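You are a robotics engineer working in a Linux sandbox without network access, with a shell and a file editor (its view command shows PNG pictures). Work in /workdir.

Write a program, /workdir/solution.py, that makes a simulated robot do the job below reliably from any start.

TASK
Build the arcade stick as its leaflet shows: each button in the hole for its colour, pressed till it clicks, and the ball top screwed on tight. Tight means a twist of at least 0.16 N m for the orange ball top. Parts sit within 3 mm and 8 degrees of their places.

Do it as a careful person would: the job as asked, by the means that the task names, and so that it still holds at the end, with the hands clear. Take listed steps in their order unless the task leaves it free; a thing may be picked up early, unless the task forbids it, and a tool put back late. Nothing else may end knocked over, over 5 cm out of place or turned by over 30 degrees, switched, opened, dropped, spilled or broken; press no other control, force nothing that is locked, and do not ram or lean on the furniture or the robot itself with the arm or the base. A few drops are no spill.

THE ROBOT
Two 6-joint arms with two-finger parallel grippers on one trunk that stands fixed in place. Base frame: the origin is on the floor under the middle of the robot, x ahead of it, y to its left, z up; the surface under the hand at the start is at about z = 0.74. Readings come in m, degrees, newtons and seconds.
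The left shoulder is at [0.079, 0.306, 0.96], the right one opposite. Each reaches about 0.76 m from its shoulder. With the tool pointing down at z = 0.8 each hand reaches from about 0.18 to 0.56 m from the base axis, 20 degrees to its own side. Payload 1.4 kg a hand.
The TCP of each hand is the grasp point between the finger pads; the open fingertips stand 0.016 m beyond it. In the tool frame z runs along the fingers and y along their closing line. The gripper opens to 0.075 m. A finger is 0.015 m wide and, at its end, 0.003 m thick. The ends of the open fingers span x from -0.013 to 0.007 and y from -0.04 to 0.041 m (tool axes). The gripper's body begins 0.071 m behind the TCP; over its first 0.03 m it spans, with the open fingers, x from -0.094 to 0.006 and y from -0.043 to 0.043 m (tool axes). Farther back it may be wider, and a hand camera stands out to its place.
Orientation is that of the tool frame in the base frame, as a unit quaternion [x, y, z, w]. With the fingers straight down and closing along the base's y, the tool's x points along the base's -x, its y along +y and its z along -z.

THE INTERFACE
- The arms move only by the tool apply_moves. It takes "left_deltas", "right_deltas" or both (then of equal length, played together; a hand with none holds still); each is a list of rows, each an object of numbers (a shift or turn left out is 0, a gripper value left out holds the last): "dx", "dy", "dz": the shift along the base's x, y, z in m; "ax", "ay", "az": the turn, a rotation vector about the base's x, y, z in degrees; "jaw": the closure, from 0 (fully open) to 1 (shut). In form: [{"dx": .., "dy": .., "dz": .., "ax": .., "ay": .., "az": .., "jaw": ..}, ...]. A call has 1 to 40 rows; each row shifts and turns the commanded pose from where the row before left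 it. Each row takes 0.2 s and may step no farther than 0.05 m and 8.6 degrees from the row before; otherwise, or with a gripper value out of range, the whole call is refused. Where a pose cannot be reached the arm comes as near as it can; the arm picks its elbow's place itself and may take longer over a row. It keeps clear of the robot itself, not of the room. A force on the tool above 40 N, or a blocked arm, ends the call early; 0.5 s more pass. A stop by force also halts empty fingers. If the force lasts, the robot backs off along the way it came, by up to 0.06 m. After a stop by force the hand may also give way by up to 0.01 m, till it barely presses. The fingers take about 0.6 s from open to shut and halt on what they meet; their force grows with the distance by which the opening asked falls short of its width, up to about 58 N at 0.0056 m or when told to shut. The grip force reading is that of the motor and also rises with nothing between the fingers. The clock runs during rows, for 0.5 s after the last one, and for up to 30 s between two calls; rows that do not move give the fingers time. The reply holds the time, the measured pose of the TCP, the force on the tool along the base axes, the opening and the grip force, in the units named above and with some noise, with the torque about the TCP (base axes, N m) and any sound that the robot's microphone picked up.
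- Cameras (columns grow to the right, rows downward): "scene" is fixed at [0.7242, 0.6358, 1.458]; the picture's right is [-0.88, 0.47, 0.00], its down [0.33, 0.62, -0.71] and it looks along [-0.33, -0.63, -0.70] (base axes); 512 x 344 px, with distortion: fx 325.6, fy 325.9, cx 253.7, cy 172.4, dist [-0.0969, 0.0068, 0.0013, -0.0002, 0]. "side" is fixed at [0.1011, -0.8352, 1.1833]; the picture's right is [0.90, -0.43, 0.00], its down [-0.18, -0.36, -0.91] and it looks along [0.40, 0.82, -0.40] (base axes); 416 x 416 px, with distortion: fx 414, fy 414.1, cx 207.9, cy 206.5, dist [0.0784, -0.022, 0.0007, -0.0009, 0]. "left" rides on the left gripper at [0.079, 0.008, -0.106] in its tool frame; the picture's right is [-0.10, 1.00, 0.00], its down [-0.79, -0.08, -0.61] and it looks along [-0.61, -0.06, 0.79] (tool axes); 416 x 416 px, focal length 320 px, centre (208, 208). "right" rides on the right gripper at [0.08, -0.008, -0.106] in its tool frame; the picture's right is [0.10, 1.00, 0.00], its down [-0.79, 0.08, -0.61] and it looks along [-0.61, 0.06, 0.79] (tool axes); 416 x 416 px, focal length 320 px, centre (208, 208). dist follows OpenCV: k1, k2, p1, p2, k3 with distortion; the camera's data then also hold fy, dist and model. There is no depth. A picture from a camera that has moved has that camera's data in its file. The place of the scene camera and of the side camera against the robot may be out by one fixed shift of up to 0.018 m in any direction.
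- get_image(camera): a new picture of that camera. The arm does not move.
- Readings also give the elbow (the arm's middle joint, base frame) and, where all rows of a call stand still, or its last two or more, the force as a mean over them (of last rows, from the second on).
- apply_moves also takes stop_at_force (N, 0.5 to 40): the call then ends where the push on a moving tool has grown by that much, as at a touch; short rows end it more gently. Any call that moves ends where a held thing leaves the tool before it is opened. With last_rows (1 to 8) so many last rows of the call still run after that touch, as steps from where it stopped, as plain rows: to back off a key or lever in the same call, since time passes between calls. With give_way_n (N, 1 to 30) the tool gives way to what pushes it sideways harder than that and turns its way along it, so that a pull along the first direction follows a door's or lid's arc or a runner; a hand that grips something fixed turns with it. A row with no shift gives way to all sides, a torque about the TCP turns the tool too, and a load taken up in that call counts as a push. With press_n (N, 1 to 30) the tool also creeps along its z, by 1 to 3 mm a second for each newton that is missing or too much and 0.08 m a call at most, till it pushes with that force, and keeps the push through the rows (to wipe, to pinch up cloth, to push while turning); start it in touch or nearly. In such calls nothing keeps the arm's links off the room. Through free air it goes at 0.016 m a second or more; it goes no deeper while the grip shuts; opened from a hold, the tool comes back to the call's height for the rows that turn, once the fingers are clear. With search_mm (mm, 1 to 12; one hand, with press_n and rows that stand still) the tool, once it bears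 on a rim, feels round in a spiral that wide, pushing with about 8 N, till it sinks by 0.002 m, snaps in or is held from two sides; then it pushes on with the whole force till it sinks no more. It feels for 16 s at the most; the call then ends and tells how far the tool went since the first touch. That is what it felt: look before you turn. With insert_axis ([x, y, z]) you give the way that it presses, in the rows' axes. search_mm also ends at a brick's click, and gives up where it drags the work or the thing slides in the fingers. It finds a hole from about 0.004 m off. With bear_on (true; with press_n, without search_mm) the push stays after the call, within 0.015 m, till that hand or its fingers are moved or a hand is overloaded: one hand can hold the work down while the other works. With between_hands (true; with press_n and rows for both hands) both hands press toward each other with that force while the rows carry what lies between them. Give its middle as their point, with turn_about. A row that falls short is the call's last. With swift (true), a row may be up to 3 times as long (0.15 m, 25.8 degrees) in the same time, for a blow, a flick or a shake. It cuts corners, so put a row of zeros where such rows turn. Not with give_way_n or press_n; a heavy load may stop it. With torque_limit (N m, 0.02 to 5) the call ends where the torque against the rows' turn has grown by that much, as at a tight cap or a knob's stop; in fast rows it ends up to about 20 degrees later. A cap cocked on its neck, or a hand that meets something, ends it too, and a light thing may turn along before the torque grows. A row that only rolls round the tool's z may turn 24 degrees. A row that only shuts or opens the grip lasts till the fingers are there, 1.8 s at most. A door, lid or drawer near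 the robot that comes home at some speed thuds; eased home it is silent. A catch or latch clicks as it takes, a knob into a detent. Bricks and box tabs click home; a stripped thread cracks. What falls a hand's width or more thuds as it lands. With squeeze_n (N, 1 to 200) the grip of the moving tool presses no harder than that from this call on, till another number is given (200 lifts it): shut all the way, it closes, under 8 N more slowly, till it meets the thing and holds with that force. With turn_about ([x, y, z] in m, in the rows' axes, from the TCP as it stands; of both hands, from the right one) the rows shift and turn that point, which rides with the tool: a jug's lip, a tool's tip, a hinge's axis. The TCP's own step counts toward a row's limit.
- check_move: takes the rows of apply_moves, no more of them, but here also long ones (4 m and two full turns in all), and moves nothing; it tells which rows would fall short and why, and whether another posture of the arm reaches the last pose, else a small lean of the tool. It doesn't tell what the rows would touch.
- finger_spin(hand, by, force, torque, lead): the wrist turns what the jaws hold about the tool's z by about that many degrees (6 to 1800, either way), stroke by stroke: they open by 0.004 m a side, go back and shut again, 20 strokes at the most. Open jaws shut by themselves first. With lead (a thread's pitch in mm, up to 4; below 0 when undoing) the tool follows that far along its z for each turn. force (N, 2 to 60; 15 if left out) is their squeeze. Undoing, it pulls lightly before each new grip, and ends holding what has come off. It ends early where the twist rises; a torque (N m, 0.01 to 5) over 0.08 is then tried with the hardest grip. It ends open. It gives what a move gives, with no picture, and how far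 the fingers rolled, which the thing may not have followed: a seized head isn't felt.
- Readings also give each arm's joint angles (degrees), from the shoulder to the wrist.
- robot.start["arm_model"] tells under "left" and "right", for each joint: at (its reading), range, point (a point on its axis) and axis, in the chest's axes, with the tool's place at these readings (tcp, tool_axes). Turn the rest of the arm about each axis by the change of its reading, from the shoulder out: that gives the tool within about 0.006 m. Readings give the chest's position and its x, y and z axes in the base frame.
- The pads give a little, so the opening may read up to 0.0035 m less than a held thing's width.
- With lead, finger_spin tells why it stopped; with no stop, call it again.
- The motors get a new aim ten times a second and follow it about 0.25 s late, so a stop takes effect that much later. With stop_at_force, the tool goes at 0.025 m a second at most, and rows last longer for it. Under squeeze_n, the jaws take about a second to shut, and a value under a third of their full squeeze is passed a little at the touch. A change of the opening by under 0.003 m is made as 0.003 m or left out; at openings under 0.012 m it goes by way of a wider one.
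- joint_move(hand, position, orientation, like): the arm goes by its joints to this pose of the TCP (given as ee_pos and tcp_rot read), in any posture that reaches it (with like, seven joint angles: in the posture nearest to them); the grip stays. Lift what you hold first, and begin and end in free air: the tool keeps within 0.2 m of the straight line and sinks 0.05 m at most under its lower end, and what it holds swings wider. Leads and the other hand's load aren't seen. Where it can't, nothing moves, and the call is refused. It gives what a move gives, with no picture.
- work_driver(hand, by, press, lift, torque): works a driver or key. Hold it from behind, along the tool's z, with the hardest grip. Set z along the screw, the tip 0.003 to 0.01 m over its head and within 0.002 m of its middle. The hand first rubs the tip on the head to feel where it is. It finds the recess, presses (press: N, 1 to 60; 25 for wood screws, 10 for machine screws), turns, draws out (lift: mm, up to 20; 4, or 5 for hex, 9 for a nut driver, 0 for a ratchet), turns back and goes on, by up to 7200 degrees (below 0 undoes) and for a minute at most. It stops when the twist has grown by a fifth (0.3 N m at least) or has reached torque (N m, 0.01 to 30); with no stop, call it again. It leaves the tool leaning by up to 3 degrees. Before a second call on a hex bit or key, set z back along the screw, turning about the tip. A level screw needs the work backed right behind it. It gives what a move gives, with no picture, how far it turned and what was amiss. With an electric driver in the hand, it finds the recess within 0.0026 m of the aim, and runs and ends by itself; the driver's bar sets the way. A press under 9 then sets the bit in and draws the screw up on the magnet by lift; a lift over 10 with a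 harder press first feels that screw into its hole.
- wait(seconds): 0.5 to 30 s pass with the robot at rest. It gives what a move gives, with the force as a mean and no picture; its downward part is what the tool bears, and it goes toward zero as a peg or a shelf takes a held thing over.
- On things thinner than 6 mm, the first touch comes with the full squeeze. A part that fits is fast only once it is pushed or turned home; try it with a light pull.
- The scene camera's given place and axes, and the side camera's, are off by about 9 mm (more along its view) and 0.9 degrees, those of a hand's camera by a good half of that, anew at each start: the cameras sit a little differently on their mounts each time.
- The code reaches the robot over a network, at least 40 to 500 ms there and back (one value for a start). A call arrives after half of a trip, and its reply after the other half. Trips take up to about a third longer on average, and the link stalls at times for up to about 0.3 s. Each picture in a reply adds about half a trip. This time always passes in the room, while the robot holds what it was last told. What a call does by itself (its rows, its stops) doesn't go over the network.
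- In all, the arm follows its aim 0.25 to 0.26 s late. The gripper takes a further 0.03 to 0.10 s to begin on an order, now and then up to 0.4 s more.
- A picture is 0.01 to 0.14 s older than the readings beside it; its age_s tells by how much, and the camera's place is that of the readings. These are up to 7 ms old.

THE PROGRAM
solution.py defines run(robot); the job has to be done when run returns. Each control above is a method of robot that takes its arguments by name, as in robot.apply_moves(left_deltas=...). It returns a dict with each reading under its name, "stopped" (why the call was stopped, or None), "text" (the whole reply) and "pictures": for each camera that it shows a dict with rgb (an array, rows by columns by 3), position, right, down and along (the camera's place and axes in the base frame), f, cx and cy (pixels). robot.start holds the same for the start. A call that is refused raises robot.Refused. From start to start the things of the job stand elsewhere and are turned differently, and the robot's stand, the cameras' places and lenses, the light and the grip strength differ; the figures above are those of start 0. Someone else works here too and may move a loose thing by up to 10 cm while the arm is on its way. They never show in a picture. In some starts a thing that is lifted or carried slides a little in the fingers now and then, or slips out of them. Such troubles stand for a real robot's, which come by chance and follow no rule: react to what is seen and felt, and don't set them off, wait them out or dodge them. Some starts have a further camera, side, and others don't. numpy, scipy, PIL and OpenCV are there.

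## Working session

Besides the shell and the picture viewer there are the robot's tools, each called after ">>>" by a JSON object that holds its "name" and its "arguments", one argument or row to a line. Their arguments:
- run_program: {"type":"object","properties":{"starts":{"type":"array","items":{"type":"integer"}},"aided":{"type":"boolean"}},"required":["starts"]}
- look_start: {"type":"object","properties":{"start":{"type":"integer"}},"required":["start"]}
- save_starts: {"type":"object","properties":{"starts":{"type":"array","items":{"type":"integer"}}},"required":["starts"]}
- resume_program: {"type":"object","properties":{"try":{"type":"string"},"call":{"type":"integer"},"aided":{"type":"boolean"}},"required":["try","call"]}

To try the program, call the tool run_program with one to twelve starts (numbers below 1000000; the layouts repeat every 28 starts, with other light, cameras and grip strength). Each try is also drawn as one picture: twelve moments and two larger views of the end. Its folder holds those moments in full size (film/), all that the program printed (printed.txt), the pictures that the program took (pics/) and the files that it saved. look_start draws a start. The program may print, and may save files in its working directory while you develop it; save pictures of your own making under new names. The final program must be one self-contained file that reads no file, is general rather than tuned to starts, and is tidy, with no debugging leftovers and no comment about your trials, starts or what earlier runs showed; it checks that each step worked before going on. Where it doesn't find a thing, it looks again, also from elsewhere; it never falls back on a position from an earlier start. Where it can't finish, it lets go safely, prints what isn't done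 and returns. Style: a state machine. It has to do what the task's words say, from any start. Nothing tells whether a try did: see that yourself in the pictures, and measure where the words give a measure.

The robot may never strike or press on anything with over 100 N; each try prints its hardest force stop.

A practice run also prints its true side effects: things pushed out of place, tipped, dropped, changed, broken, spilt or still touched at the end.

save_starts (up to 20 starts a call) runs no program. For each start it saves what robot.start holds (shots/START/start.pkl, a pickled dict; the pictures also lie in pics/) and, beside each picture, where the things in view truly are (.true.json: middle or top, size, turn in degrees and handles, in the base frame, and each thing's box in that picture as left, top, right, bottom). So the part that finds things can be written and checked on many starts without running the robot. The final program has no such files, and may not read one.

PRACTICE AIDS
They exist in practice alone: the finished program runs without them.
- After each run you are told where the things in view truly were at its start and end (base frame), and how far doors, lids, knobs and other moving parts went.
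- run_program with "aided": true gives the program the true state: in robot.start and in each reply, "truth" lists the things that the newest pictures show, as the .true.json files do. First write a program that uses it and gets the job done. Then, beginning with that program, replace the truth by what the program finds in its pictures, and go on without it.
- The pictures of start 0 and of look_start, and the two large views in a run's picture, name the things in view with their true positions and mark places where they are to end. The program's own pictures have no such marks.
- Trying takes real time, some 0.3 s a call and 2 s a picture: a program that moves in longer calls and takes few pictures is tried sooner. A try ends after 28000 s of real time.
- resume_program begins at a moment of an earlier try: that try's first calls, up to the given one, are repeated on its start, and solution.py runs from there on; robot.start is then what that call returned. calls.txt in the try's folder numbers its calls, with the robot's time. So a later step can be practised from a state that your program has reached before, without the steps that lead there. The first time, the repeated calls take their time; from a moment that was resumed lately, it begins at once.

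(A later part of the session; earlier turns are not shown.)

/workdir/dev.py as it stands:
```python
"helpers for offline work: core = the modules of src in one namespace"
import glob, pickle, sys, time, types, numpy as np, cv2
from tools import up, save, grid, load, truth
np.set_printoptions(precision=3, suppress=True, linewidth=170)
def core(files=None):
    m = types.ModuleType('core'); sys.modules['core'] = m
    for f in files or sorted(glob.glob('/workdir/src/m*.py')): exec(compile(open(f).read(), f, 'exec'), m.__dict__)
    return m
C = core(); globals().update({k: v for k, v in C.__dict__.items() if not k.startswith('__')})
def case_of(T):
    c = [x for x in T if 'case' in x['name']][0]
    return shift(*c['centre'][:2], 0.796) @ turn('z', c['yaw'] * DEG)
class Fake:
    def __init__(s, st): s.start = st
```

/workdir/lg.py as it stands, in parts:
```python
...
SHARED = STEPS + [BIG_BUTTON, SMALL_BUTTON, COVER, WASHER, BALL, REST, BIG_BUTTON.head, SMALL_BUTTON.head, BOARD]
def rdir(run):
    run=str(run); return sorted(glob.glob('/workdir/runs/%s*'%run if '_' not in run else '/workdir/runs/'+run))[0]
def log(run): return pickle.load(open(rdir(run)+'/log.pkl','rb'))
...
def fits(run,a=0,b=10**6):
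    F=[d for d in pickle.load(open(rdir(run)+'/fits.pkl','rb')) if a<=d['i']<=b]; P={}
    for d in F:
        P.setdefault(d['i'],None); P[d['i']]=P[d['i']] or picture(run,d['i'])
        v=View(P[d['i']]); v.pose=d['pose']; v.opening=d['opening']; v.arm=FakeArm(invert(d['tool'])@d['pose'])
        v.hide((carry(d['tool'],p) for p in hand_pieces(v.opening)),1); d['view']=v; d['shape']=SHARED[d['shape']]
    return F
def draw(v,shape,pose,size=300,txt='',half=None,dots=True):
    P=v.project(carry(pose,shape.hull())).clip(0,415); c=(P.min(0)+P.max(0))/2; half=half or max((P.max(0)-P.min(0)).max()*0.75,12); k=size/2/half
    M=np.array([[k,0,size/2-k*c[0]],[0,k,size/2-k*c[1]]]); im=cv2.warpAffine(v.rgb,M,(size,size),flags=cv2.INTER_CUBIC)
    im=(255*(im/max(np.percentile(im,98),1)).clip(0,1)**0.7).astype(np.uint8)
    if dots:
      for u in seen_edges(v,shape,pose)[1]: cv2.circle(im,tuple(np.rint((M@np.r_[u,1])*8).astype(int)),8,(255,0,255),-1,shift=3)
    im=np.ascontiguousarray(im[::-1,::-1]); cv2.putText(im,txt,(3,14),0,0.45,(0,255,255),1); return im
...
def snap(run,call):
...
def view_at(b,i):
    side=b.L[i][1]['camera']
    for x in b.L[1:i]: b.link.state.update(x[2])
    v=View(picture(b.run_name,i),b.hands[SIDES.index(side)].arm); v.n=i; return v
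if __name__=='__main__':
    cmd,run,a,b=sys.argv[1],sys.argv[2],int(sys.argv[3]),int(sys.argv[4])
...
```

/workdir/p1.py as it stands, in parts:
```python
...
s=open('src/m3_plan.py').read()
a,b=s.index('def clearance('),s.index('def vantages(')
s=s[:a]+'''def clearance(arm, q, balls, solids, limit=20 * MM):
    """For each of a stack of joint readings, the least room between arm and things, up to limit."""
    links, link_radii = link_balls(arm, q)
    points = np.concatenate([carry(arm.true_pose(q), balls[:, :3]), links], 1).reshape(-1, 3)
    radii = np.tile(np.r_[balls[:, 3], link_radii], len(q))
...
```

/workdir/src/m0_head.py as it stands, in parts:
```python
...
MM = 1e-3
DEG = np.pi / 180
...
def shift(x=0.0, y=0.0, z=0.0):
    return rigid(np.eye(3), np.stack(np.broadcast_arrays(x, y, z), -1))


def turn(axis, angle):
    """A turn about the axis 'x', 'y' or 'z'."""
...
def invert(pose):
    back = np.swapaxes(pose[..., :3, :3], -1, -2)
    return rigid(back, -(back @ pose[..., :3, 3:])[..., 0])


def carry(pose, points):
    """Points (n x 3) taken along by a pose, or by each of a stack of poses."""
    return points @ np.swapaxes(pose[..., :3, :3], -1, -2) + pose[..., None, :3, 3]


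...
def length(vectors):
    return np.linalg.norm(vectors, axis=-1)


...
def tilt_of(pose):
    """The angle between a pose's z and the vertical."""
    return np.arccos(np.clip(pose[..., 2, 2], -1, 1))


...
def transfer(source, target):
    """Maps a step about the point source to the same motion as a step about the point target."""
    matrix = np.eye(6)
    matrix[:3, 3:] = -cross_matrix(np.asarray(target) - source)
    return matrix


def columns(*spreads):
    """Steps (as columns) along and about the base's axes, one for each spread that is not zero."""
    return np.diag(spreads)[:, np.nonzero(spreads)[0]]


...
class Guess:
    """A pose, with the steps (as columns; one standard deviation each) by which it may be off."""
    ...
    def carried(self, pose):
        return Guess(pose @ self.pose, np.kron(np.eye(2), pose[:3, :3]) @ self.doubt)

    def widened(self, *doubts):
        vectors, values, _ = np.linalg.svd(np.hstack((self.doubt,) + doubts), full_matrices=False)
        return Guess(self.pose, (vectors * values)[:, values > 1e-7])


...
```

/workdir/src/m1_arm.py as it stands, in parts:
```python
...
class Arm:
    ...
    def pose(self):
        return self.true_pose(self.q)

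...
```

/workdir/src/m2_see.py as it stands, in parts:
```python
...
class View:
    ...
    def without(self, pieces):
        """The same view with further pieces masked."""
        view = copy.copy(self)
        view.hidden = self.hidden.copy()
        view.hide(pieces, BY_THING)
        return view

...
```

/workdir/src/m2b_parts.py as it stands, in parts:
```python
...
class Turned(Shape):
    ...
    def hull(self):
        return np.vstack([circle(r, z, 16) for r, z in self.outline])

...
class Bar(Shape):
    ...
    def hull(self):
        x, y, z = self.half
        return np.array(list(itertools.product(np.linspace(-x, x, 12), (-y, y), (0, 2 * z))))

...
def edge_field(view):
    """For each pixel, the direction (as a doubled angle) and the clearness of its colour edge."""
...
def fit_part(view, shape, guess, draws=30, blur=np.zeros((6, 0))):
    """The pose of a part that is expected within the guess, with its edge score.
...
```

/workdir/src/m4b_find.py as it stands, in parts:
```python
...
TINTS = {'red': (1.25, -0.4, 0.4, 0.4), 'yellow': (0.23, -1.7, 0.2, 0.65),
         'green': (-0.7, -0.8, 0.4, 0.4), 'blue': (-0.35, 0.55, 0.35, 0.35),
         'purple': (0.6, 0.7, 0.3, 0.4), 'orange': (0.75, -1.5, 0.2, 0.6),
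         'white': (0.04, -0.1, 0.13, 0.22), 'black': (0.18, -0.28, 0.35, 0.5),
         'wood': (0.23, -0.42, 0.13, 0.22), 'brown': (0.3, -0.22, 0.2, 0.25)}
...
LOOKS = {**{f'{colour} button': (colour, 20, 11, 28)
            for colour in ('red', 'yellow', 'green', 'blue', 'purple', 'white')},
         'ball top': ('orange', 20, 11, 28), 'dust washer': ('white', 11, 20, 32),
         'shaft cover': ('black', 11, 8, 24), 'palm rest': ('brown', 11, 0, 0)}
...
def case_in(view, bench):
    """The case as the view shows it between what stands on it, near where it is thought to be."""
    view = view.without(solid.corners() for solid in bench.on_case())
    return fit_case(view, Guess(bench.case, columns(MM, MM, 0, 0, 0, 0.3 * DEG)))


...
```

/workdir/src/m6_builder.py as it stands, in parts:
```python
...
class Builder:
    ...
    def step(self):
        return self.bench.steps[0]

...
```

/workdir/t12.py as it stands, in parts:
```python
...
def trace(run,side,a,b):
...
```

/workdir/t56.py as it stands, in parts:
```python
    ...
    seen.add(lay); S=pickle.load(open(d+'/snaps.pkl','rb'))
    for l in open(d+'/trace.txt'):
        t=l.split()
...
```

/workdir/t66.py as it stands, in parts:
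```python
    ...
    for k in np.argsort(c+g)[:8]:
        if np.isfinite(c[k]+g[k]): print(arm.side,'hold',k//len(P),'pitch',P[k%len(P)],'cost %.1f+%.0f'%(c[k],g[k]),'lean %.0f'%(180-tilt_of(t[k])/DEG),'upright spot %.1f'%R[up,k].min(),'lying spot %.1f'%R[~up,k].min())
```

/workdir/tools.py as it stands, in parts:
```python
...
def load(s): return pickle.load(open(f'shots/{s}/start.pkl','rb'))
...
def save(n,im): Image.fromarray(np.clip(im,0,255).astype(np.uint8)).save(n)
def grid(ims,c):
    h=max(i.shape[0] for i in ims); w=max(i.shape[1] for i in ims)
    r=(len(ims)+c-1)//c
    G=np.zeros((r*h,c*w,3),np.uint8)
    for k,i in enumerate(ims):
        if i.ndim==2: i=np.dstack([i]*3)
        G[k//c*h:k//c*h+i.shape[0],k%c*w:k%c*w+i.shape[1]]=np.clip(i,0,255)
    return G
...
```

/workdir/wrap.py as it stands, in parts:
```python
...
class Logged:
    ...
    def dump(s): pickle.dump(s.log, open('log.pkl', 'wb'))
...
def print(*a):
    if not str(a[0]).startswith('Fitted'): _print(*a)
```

View /workdir/v/a.png

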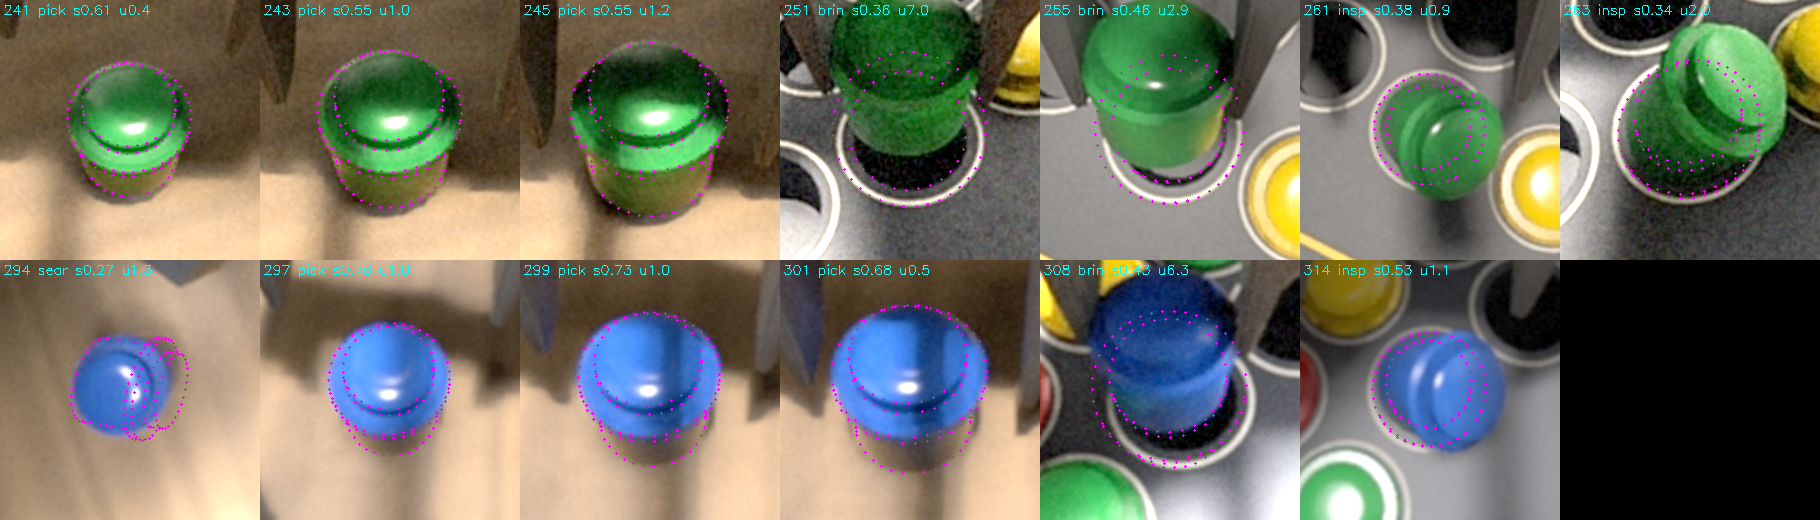

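```bash
cd /workdir; nproc; cat > t70.py <<'E'
from lg import *
import copy, multiprocessing as mp
cv2.setNumThreads(1)
def names(run):
    out=[]
    for l in open(rdir(run)+'/trace.txt'):
        if '=== ' in l: out.append((int(l.split('-')[0]),' '.join(l.split('=== ')[1].split()[:2])))
    return lambda i:[n for k,n in out if k<=i][-1]
def opened(v,k=7):
    v=copy.copy(v); v.field=None
    v.rgb=cv2.morphologyEx(cv2.GaussianBlur(v.rgb,(0,0),0.5),cv2.MORPH_OPEN,cv2.getStructuringElement(cv2.MORPH_ELLIPSE,(k,k))); return v
def cmask(v,colour):
    logs=np.log(cv2.GaussianBlur(v.rgb,(0,0),1.2)+8); ch=logs[...,::2]-logs[...,1:2]-TINTS['white'][:2]
    t=np.subtract(TINTS[colour][:2],TINTS['white'][:2]); along=ch@t/(t@t)
    return (along>0.25)&(length(ch-along[...,None]*t)<0.1+0.6*along*length(t))
def masked(v,colour):
    if colour in('white','black','brown'): return v
    v=copy.copy(v); v.field=edge_field(v)*cv2.dilate(np.uint8(cmask(v,colour)),np.ones((5,5)))[...,None]; return v
def wide(d):
    g=Guess(*d['guess']).carried(invert(d['tool'])); place=carry(g.pose,d['shape'].middle[None])[0]; piv=transfer(place,g.pose[:3,3])
    return g.widened(columns(3*MM,0.3*MM,3*MM,0,0,0),piv@columns(0,0,0,0.5*DEG,10*DEG,0.5*DEG)).carried(d['tool'])
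VAR={'plain':lambda v,c:v,'open':lambda v,c:opened(v),'mask':masked,'both':lambda v,c:masked(opened(v),c)}
def one(run):
    nm=names(run); F=pickle.load(open(rdir(run)+'/fits.pkl','rb')); L=log(run); out=[]
    for i in sorted({f['i'] for f in F if f['state']=='bring'}):
        d=fits(run,i,i)[0]; name=nm(i); sh=d['shape']; col=LOOKS[name][0]
        mid=lambda f: carry(f.pose,np.array([[0,0,sh.height/2],[0,0,0]]))
        T=[t for t in L[i][2].get('truth',[]) if name.split()[0] in t['name'] and name.split()[1] in t['name']]
        g=Guess(*d['guess']); t=min(T,key=lambda t:length(t['centre']-mid(g)[0]),default=None)
        r=dict(run=run,i=i,name=name,truth=t and (t['centre'],t['tilt']))
        for k,f in VAR.items():
            v=f(d['view'],col); a,b=fit_part(v,sh,g),fit_part(v,sh,wide(d),draws=120)
            r[k]=[(x.score,x.surprise,mid(x),tilt_of(x.pose)/DEG,x.seen) for x in (a,b)]
        out.append(r)
    return out
if __name__=='__main__':
    runs=[x.split('/')[1] for r in sys.argv[1:] for x in sorted(glob.glob('runs/%s_*'%r))]
    R=sum(mp.Pool(os.cpu_count()).map(one,runs),[]); pickle.dump(R,open('t70.pkl','wb'))
E
cat > t70b.py <<'E'
import pickle,numpy as np
np.set_printoptions(precision=2,suppress=True,linewidth=170)
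R=[r for r in pickle.load(open('t70.pkl','rb')) if r['truth']]
kind=lambda n:'white' if 'white' in n else 'button' if 'button' in n else n
for k in [k for k in R[0] if k not in('run','i','name','truth')]:
  for kd in ('white','button','shaft cover','dust washer','ball top','palm rest'):
    S=[r for r in R if kind(r['name'])==kd]
    e=np.array([[np.linalg.norm(r[k][j][2][0]-r['truth'][0])*1e3 for j in (0,1)] for r in S]); s=np.array([[r[k][j][0] for j in (0,1)] for r in S])
    dt=np.array([[abs(min(r[k][j][3],180-r[k][j][3])-min(r['truth'][1],180-r['truth'][1])) for j in (0,1)] for r in S])
    print('%-6s %-12s n%3d score'%(k,kd,len(S)),np.percentile(s[:,0],[0,5,50]),'err narrow',np.percentile(e[:,0],[50,95,100]),'wide',np.percentile(e[:,1],[50,95,100]),'bad',(e>4).sum(0),'tilt err',np.percentile(dt,[50,95],axis=0).T.ravel())
E
export OMP_NUM_THREADS=1; time python3 t70.py 035 038; python3 t70b.py
```

```text
2
plain  white        n 25 score [0.36 0.39 0.48] err narrow [2.55 6.15 6.71] wide [ 2.67  6.7  10.42] bad [6 6] tilt err [ 0.49  1.1   1.22 13.83]
plain  button       n222 score [0.11 0.39 0.53] err narrow [ 2.01  5.28 14.98] wide [ 2.28  6.22 18.8 ] bad [28 36] tilt err [0.45 1.16 0.72 8.1 ]
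plain  shaft cover  n 23 score [0.27 0.33 0.49] err narrow [2.08 5.19 5.8 ] wide [2.41 6.16 6.94] bad [4 6] tilt err [0.43 0.98 0.84 5.47]
plain  dust washer  n 23 score [0.14 0.32 0.65] err narrow [2.35 5.61 5.67] wide [2.28 6.02 6.67] bad [4 2] tilt err [0.72 1.94 0.77 1.3 ]
plain  ball top     n 24 score [0.55 0.57 0.67] err narrow [2.09 4.36 4.73] wide [2.44 4.04 5.08] bad [3 2] tilt err [0.3  1.   1.   5.47]
plain  palm rest    n 21 score [0.47 0.62 0.77] err narrow [ 2.43  5.27 10.3 ] wide [ 2.85  9.56 15.95] bad [4 6] tilt err [0.24 2.42 0.07 2.92]
open   white        n 25 score [0.25 0.27 0.4 ] err narrow [2.67 6.25 6.8 ] wide [3.09 7.07 8.07] bad [6 8] tilt err [ 0.45  1.16  1.53 19.05]
open   button       n222 score [-0.1   0.35  0.51] err narrow [ 2.    5.27 14.74] wide [ 2.26  6.11 11.54] bad [30 42] tilt err [ 0.52  1.07  1.   11.38]
open   shaft cover  n 23 score [0.27 0.36 0.47] err narrow [2.11 5.31 5.97] wide [2.92 6.22 6.51] bad [4 6] tilt err [0.38 0.99 0.62 6.02]
open   dust washer  n 23 score [0.08 0.11 0.61] err narrow [2.3  5.63 5.75] wide [2.31 6.42 7.13] bad [6 3] tilt err [0.57 1.17 0.7  1.61]
open   ball top     n 24 score [0.51 0.53 0.67] err narrow [2.31 4.17 4.72] wide [2.49 5.27 6.76] bad [5 5] tilt err [0.3  1.   1.   4.42]
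open   palm rest    n 21 score [0.34 0.51 0.68] err narrow [2.11 5.29 9.81] wide [ 3.15 10.05 15.27] bad [4 9] tilt err [0.26 2.54 0.98 5.29]
mask   white        n 25 score [0.36 0.39 0.48] err narrow [2.55 6.15 6.71] wide [ 2.67  6.7  10.42] bad [6 6] tilt err [ 0.49  1.1   1.22 13.83]
mask   button       n222 score [-0.12  0.27  0.46] err narrow [ 2.03  5.51 15.71] wide [ 2.38  5.83 13.73] bad [28 37] tilt err [0.47 1.16 0.71 7.8 ]
mask   shaft cover  n 23 score [0.27 0.33 0.49] err narrow [2.08 5.19 5.8 ] wide [2.41 6.16 6.94] bad [4 6] tilt err [0.43 0.98 0.84 5.47]
mask   dust washer  n 23 score [0.14 0.32 0.65] err narrow [2.35 5.61 5.67] wide [2.28 6.02 6.67] bad [4 2] tilt err [0.72 1.94 0.77 1.3 ]
mask   ball top     n 24 score [0.26 0.28 0.42] err narrow [2.05 4.23 4.76] wide [3.05 5.28 6.56] bad [3 7] tilt err [0.3  1.   0.49 4.14]
mask   palm rest    n 21 score [0.47 0.62 0.77] err narrow [ 2.43  5.27 10.3 ] wide [ 2.85  9.56 15.95] bad [4 6] tilt err [0.24 2.42 0.07 2.92]
both   white        n 25 score [0.25 0.27 0.4 ] err narrow [2.67 6.25 6.8 ] wide [3.09 7.07 8.07] bad [6 8] tilt err [ 0.45  1.16  1.53 19.05]
both   button       n222 score [-0.1   0.21  0.46] err narrow [ 2.05  5.22 14.73] wide [ 2.46  6.19 13.52] bad [29 52] tilt err [ 0.52  1.11  1.   10.16]
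both   shaft cover  n 23 score [0.27 0.36 0.47] err narrow [2.11 5.31 5.97] wide [2.92 6.22 6.51] bad [4 6] tilt err [0.38 0.99 0.62 6.02]
both   dust washer  n 23 score [0.08 0.11 0.61] err narrow [2.3  5.63 5.75] wide [2.31 6.42 7.13] bad [6 3] tilt err [0.57 1.17 0.7  1.61]
both   ball top     n 24 score [0.28 0.35 0.51] err narrow [2.11 4.24 4.72] wide [2.77 8.49 9.61] bad [4 6] tilt err [0.3 1.  1.  6. ]
both   palm rest    n 21 score [0.34 0.51 0.68] err narrow [2.11 5.29 9.81] wide [ 3.15 10.05 15.27] bad [4 9] tilt err [0.26 2.54 0.98 5.29]
real	4m18.753s
user	8m18.805s
sys	0m1.439s
```

```bash
cd /workdir; cat > t70c.py <<'E'
from lg import *
R=[r for r in pickle.load(open('t70.pkl','rb')) if r['truth']]
k=sys.argv[1]
for kk in [x for x in R[0] if x not in('run','i','name','truth')]:
    B=[r for r in R if 'button' in r['name']]
    print(kk,'wide foot off >2mm from plain narrow:',sum(length(r[kk][1][2][1]-r['plain'][0][2][1])>2*MM for r in B),'>4:',sum(length(r[kk][1][2][1]-r['plain'][0][2][1])>4*MM for r in B),'of',len(B))
S=[r for r in R if 'button' in r['name'] and (length(r[k][1][2][1]-r['plain'][0][2][1])>4*MM)]
ims=[]
for r in S[:21]:
    d=fits(r['run'],r['i'],r['i'])[0]
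    for j in (0,1): ims.append(draw(d['view'],d['shape'],r[k][j][4],220,'%s/%d s%.2f u%.1f t%d/%d'%(r['run'][9:],r['i'],r[k][j][0],r[k][j][1],r[k][j][3],r['truth'][1]),half=58))
save('v/a.png',grid(ims,8))
E
python3 t70c.py plain
```

```text
plain wide foot off >2mm from plain narrow: 32 >4: 19 of 247
open wide foot off >2mm from plain narrow: 58 >4: 31 of 247
mask wide foot off >2mm from plain narrow: 34 >4: 21 of 247
both wide foot off >2mm from plain narrow: 59 >4: 38 of 247
```

View /workdir/v/a.png

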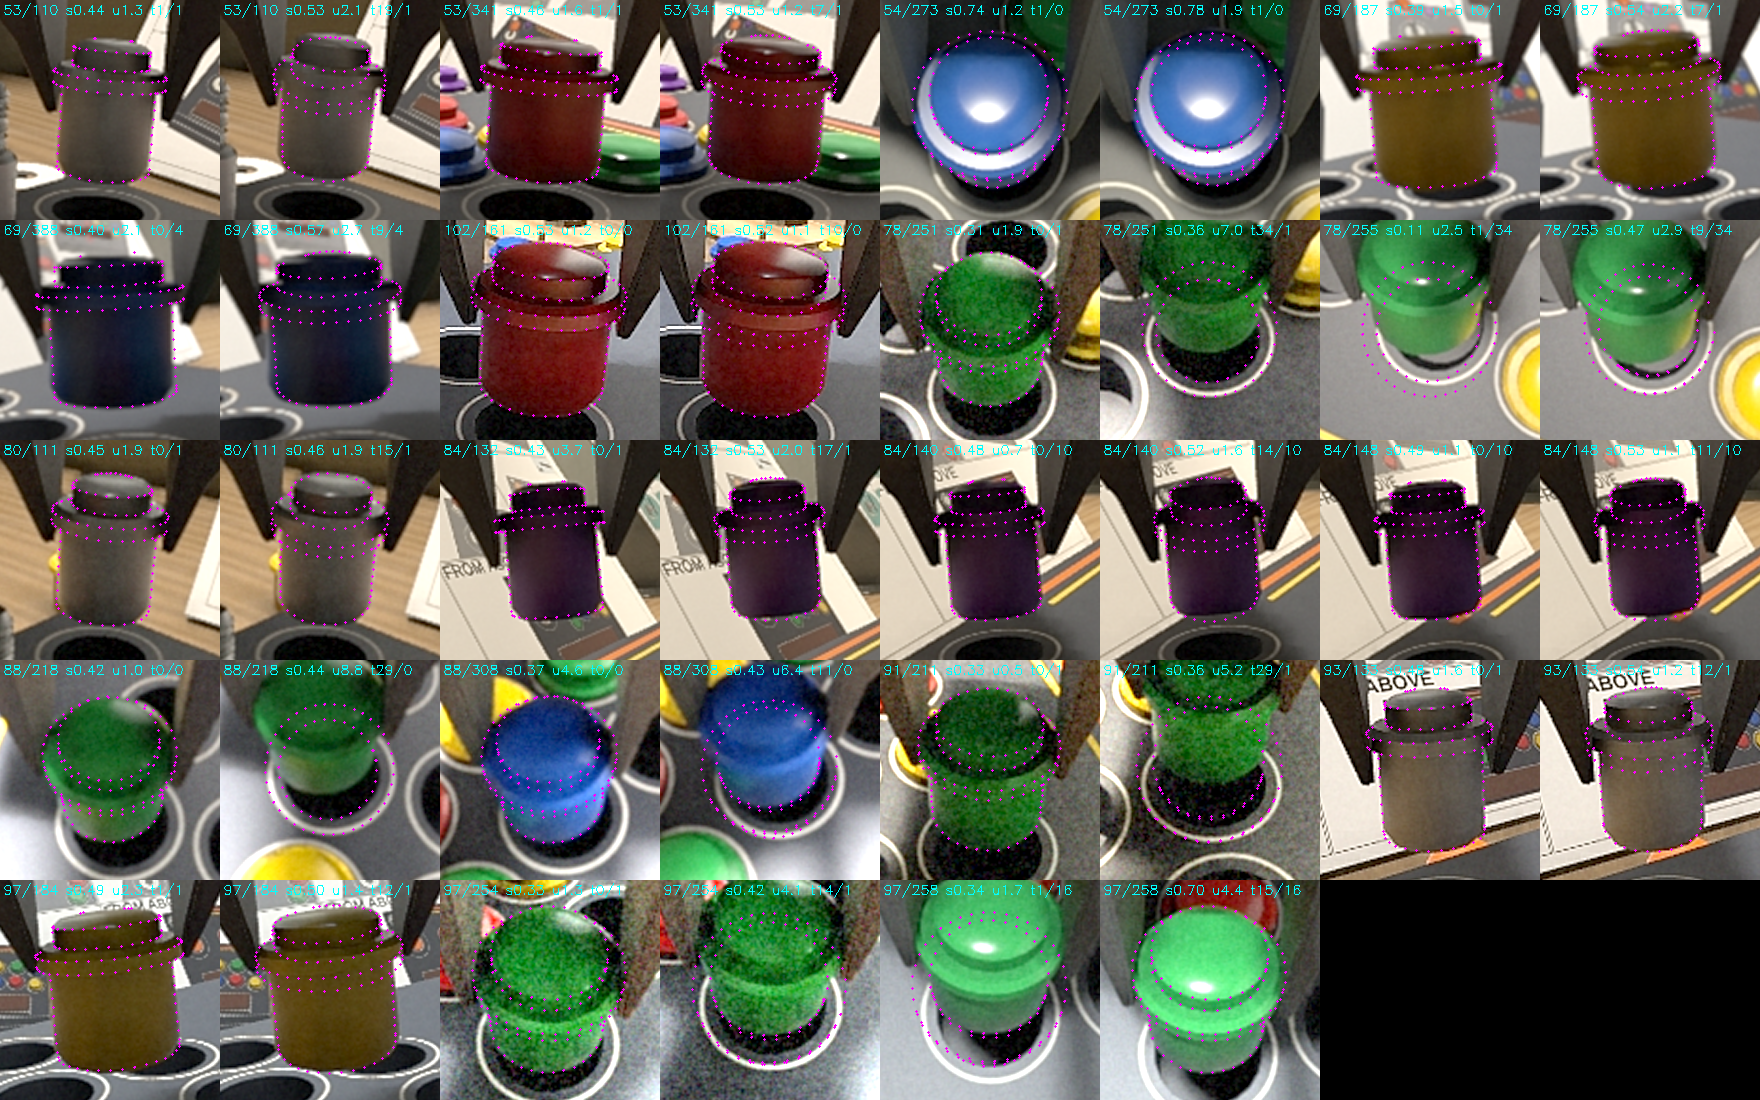

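```bash
cd /workdir; cat t46.py; sed -n 95,188p src/m0_head.py
```

```text
from lg import *
def name_of(t):
    n = t['name']
    return n.replace('small ', '').replace('arcade ', '') if 'button' in n else next((k for k in ('shaft cover', 'dust washer', 'ball top', 'palm rest') if k in n), None)
OUT=[]
for d in sorted(glob.glob('runs/033_start*')):
    run=d.split('/')[-1]; F={x['i']:x for x in pickle.load(open(d+'/fits.pkl','rb')) if x['state']=='bring'}; L=log(run)
    for i,x in F.items():
        shape=SHARED[x['shape']]
        if shape not in (WASHER,COVER,BALL,REST): continue
        b=snap(run,i); v=view_at(b,i); T=L[i][2]['truth']
        t=[t for t in T if name_of(t)==b.step.name]; c=[t for t in T if 'case' in t['name']]
        if not t or not c: continue
        case=case_in(v.without([carry(x['seen'],shape.hull())]),b.bench)
        if case is None: continue
        mid=carry(x['fit'],np.array([[0,0,shape.height/2]]))[0]
        tc=shift(*c[0]['centre'][:2],0.796)@turn('z',c[0]['yaw']*DEG)
        cov=[u for u in T if 'cover' in u['name']]
        ref=np.r_[STICK,0] if shape is not REST else np.r_[PEGS.mean(0),0]
        tref=carry(tc,ref[None])[0]
        if shape in (WASHER,BALL) and cov: tref[:2]=cov[0]['centre'][:2]
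        err=(mid-carry(case.pose,ref[None])[0])-(np.array(t[0]['centre'])-tref)
        h=turn('z',bearing(-v.tool[:3,0]))[:3,:3]
        ce=carry(case.pose,ref[None])[0]-carry(b.bench.case,ref[None])[0]
        OUT.append((b.step.name,run[9:],i,'lean %2.0f'%(180-tilt_of(v.tool)/DEG),'err',(err@h*1e3).round(1),'case',(ce@h*1e3).round(1),'m',case.matched,'part-guess',((x['fit']-x['guess'][0])[:3,3]@h*1e3).round(1),'s %.2f'%x['score']))
for o in sorted(OUT,key=lambda o:o[0]):
    if o[0] in sys.argv[1:]: print(*o[1:])

def tilt_of(pose):
    """The angle between a pose's z and the vertical."""
    return np.arccos(np.clip(pose[..., 2, 2], -1, 1))


def bearing(vector):
    return np.arctan2(vector[..., 1], vector[..., 0])


def wrap(angle):
    return (angle + np.pi) % (2 * np.pi) - np.pi


def cross_matrix(v):
    return np.array([[0, -v[2], v[1]], [v[2], 0, -v[0]], [-v[1], v[0], 0]])


def transfer(source, target):
    """Maps a step about the point source to the same motion as a step about the point target."""
    matrix = np.eye(6)
    matrix[:3, 3:] = -cross_matrix(np.asarray(target) - source)
    return matrix


def columns(*spreads):
    """Steps (as columns) along and about the base's axes, one for each spread that is not zero."""
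    return np.diag(spreads)[:, np.nonzero(spreads)[0]]


@dataclass
class Guess:
    """A pose, with the steps (as columns; one standard deviation each) by which it may be off."""
    pose: np.ndarray
    doubt: np.ndarray

    def carried(self, pose):
        return Guess(pose @ self.pose, np.kron(np.eye(2), pose[:3, :3]) @ self.doubt)

    def widened(self, *doubts):
        vectors, values, _ = np.linalg.svd(np.hstack((self.doubt,) + doubts), full_matrices=False)
        return Guess(self.pose, (vectors * values)[:, values > 1e-7])


FINGERS_DOWN = turn('y', np.pi)


def tool_pose(position, heading, pitch):
    """The tool, with its fingers leaning by pitch from straight down toward the heading."""
    return rigid(np.eye(3), position) @ turn('z', heading) @ turn('y', -pitch) @ FINGERS_DOWN


@dataclass
class Solid:
    """A box (three half sizes) or a drum along z (radius, half height) round its pose's origin."""
    pose: np.ndarray
    half: tuple

    def distance(self, points):
        local = abs((points - self.pose[:3, 3]) @ self.pose[:3, :3])
        if len(self.half) == 2:
            local = np.stack([np.hypot(local[..., 0], local[..., 1]), local[..., 2]], -1)
        beyond = local - self.half
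        return length(np.maximum(beyond, 0)) + np.minimum(beyond.max(-1), 0)

    def corners(self):
        if len(self.half) == 3:
            return carry(self.pose, box_corners(np.negative(self.half), self.half))
        radius, height = self.half
        return carry(self.pose, np.vstack([circle(radius, z, 16) for z in (-height, height)]))

    @cached_property
    def bounds(self):
        return np.array([self.corners().min(0), self.corners().max(0)])


def box_corners(low, high):
    return np.array(list(itertools.product(*zip(low, high))), float)


def circle(radius, height, count):
    angle = np.linspace(0, 2 * np.pi, count, endpoint=False)
    return np.c_[radius * np.cos(angle), radius * np.sin(angle), np.full(count, height)]


def drum(pose, radius, low, high):
    return Solid(pose @ shift(z=(low + high) / 2), (radius, (high - low) / 2))


def block(pose, low, high):
    low, high = np.array(low), np.array(high)
    return Solid(pose @ shift(*(low + high) / 2), tuple((high - low) / 2))
```

```bash
cd /workdir; cat > t71.py <<'E'
from lg import *
import multiprocessing as mp
cv2.setNumThreads(1)
def name_of(t):
    n = t['name']
    return n.replace('small ', '').replace('arcade ', '') if 'button' in n else next((k for k in ('shaft cover', 'dust washer', 'ball top', 'palm rest') if k in n), None)
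def one(run):
    F=pickle.load(open(rdir(run)+'/fits.pkl','rb')); L=log(run); out=[]; last=-99
    for i in sorted({f['i'] for f in F if f['state']=='bring'}):
        try:
            d=[f for f in F if f['i']==i][0]; sh=SHARED[d['shape']]; b=snap(run,i); v=view_at(b,i); T=L[i][2]['truth']
        except Exception as e: continue
        t=[t for t in T if name_of(t)==b.step.name]; c=[t for t in T if 'case' in t['name']]
        if not t or not c: continue
        case=case_in(v.without([carry(d['guess'][0],sh.hull())]),b.bench)
        if case is None: continue
        tc=shift(*c[0]['centre'][:2],0.796)@turn('z',c[0]['yaw']*DEG); M=case.pose@invert(tc)
        mid=carry(d['guess'][0],np.array([[0,0,sh.height/2]]))[0]
        t=min(t,key=lambda t:length(t['centre']-mid)); again=any(f['state']=='bring' and f['shape']==d['shape'] and 0<i-f['i']<14 and not any(g['state']=='pick' and f['i']<g['i']<i for g in F) for f in F)
        out.append(dict(run=run,i=i,name=b.step.name,centre=carry(M,np.array([t['centre']]))[0],tilt=min(t['tilt'],180-t['tilt']),mid=mid,again=again,tool=d['tool']))
    return out
if __name__=='__main__':
    runs=[x.split('/')[1] for r in sys.argv[1:] for x in sorted(glob.glob('runs/%s_*'%r))]
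    R=sum(mp.Pool(2).map(one,runs),[]); pickle.dump(R,open('t71.pkl','wb'))
    for r in R:
        e=(r['centre']-r['mid'])@r['tool'][:3,:3]*1e3
        if length(e)>3.2 or r['tilt']>2: print(r['run'],r['i'],r['name'],'again'*r['again'],'tool-frame off',e.round(1),'tilt',r['tilt'],'lean %.0f'%(180-tilt_of(r['tool'])/DEG))
    print(len(R))
E
export OMP_NUM_THREADS=1; time python3 t71.py 034 035 038
```

```text
035_start49 181 yellow button  tool-frame off [ 0.5 -1.1  0.7] tilt 3 lean 22
035_start49 364 dust washer  tool-frame off [ 3.9 -0.1 -0.7] tilt 2 lean 0
035_start51 449 dust washer  tool-frame off [ 1.1 -0.8 -3.5] tilt 0 lean 15
035_start53 425 shaft cover  tool-frame off [-2.6  0.9 -2.2] tilt 0 lean 10
035_start54 371 dust washer  tool-frame off [-5.8 -0.6 -1.9] tilt 0 lean 5
035_start55 655 palm rest  tool-frame off [-1.8 -0.7  4.1] tilt 4 lean 5
035_start69 388 blue button  tool-frame off [-0.3 -0.4  0.5] tilt 4 lean 50
038_start101 530 palm rest  tool-frame off [-1.1 -1.3 -0.3] tilt 6 lean 0
038_start102 391 dust washer  tool-frame off [-2.8 -0.3 -2.2] tilt 1 lean 30
038_start78 255 green button again tool-frame off [ -6.    1.4 -15.3] tilt 34 lean 35
038_start81 279 blue button  tool-frame off [-1.1  0.3  3.5] tilt 5 lean 15
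038_start83 406 dust washer  tool-frame off [ 0.1  0.3 -3.3] tilt 0 lean 53
038_start84 140 purple button again tool-frame off [ 2.  -0.5 -1.2] tilt 10 lean 45
038_start84 148 purple button again tool-frame off [ 2.2 -0.3 -1.7] tilt 10 lean 45
038_start84 543 palm rest  tool-frame off [ 2.1 -0.1  8.7] tilt 3 lean 15
038_start88 266 green button  tool-frame off [ 1.5 -1.  -2.7] tilt 0 lean 19
038_start88 308 blue button  tool-frame off [ 4.   0.2 -0.3] tilt 0 lean 0
038_start97 258 green button again tool-frame off [-8.   0.4 -7.3] tilt 16 lean 15
038_start97 607 palm rest  tool-frame off [-1.8  0.3 -3.3] tilt 0 lean 10
338
real	0m27.664s
user	0m48.393s
sys	0m1.065s
```

```bash
cd /workdir; cat > t72.py <<'E'
from t70 import *
def loosened(d,slide,tilt):
    g=Guess(*d['guess']).carried(invert(d['tool'])); place=carry(g.pose,d['shape'].middle[None])[0]; piv=transfer(place,g.pose[:3,3])
    return g.widened(columns(slide,0.3*MM,slide,0,0,0),piv@columns(0,0,0,0.5*DEG,tilt,0.5*DEG)).carried(d['tool'])
def one(r):
    d=fits(r['run'],r['i'],r['i'])[0]; sh=d['shape']; r=dict(r)
    for k,v in (('plain',d['view']),('mask',masked(d['view'],LOOKS[r['name']][0]))):
        if k=='mask' and v is d['view']: r[k]=r['plain']; continue
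        fs=[fit_part(v,sh,Guess(*d['guess'])),fit_part(v,sh,loosened(d,3*MM,2.5*DEG),draws=45),fit_part(v,sh,loosened(d,3*MM,10*DEG),draws=90)]
        r[k]=[(f.score,f.surprise,carry(f.pose,np.array([[0,0,sh.height/2]]))[0],min(tilt_of(f.pose),np.pi-tilt_of(f.pose))/DEG,f.seen) for f in fs]
    return r
if __name__=='__main__':
    pickle.dump(mp.Pool(2).map(one,pickle.load(open('t71.pkl','rb'))),open('t72.pkl','wb'))
E
cat > t72b.py <<'E'
import pickle,numpy as np,sys
np.set_printoptions(precision=2,suppress=True,linewidth=170)
R=pickle.load(open('t72.pkl','rb'))
def err(r,f): return np.hypot(np.linalg.norm((f[2]-r['centre'])[:2])*1e3,0.28*(f[3]-r['tilt']))
for k in ('plain','mask'):
  for p1,p2 in ((9,9),(0,9),(0.03,0.15),(0.06,0.15),(0.06,0.2),(0.1,0.2),(0.14,0.25)):
    E=np.array([err(r,max(zip(r[k],(0,p1,p2)),key=lambda x:x[0][0]-0.004*x[0][1]**2-x[1])[0]) for r in R])
    print(k,p1,p2,np.percentile(E,[50,90,97]),[(E>t).sum() for t in (2,3,4,6)])
k='plain'
for r in R:
    e=[err(r,f) for f in r[k]]; m=[f[0]-0.004*f[1]**2 for f in r[k]]
    if e[0]>2.6 or m[1]-m[0]>0.06 and e[1]>2.6 or m[2]-m[0]>0.12: print(r['run'][4:],r['i'],r['name'],'err',np.round(e,1),'merit',np.round(m,2),'surp',np.round([f[1] for f in r[k]],1))
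E
export OMP_NUM_THREADS=1; time python3 t72.py; python3 t72b.py
```

```text
plain 9 9 [1.09 2.06 2.44] [np.int64(40), np.int64(5), np.int64(3), np.int64(3)]
plain 0 9 [1.26 2.38 3.39] [np.int64(58), np.int64(13), np.int64(7), np.int64(7)]
plain 0.03 0.15 [1.1  2.11 2.52] [np.int64(43), np.int64(7), np.int64(3), np.int64(3)]
plain 0.06 0.15 [1.08 2.08 2.46] [np.int64(41), np.int64(5), np.int64(2), np.int64(2)]
plain 0.06 0.2 [1.08 2.08 2.46] [np.int64(41), np.int64(5), np.int64(2), np.int64(2)]
plain 0.1 0.2 [1.08 2.05 2.42] [np.int64(39), np.int64(4), np.int64(1), np.int64(1)]
plain 0.14 0.25 [1.08 2.05 2.4 ] [np.int64(38), np.int64(3), np.int64(1), np.int64(1)]
mask 9 9 [1.1  2.09 2.45] [np.int64(45), np.int64(5), np.int64(3), np.int64(3)]
mask 0 9 [1.34 2.59 5.83] [np.int64(79), np.int64(20), np.int64(13), np.int64(10)]
mask 0.03 0.15 [1.14 2.25 2.99] [np.int64(60), np.int64(11), np.int64(6), np.int64(5)]
mask 0.06 0.15 [1.11 2.16 2.89] [np.int64(52), np.int64(10), np.int64(5), np.int64(4)]
mask 0.06 0.2 [1.11 2.16 2.89] [np.int64(52), np.int64(10), np.int64(5), np.int64(4)]
mask 0.1 0.2 [1.1  2.11 2.54] [np.int64(47), np.int64(5), np.int64(1), np.int64(1)]
mask 0.14 0.25 [1.1  2.1  2.54] [np.int64(47), np.int64(5), np.int64(1), np.int64(1)]
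start49 364 dust washer err [1.8 0.8 0.7] merit [0.57 0.72 0.72] surp [4.2 1.8 1.8]
start51 320 red button err [2.6 1.9 2.6] merit [0.48 0.51 0.52] surp [2.9 0.9 0.6]
start54 371 dust washer err [6.6 0.6 0.6] merit [0.14 0.79 0.8 ] surp [1.2 2.  2. ]
start69 187 yellow button err [1.2 3.3 3.3] merit [0.38 0.5  0.53] surp [1.5 3.2 2.2]
start69 388 blue button err [1.3 2.8 5.7] merit [0.39 0.47 0.54] surp [2.1 2.3 2.7]
start102 391 dust washer err [1.  1.8 1.9] merit [0.26 0.71 0.72] surp [3.2 1.4 1.4]
start78 255 green button err [16.  14.7 13.8] merit [0.08 0.33 0.43] surp [2.5 4.3 2.9]
start80 165 purple button err [2.4 3.7 4.2] merit [0.44 0.49 0.56] surp [2.1 2.7 1.1]
start81 247 blue button err [1.1 0.8 0.7] merit [0.21 0.49 0.49] surp [1.2 1.3 1.3]
start83 406 dust washer err [2.7 2.9 2.9] merit [0.45 0.48 0.48] surp [2.6 0.8 0.8]
start84 132 purple button err [0.3 0.6 4.8] merit [0.37 0.42 0.51] surp [3.7 1.  2. ]
start84 140 purple button err [3.4 3.1 2.7] merit [0.48 0.45 0.51] surp [0.7 0.7 1.6]
start84 148 purple button err [3.9 3.9 4.1] merit [0.48 0.48 0.52] surp [1.1 0.8 1.1]
start84 543 palm rest err [0.9 1.1 3. ] merit [0.4  0.64 0.7 ] surp [4.3 2.9 3.2]
start91 589 palm rest err [1.9 7.2 7.2] merit [0.62 0.68 0.68] surp [3.5 2.2 2.1]
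start97 258 green button err [10.9 13.   0.3] merit [0.33 0.41 0.62] surp [1.7 4.9 4.4]
real	2m6.201s
user	4m6.842s
sys	0m2.093s
```

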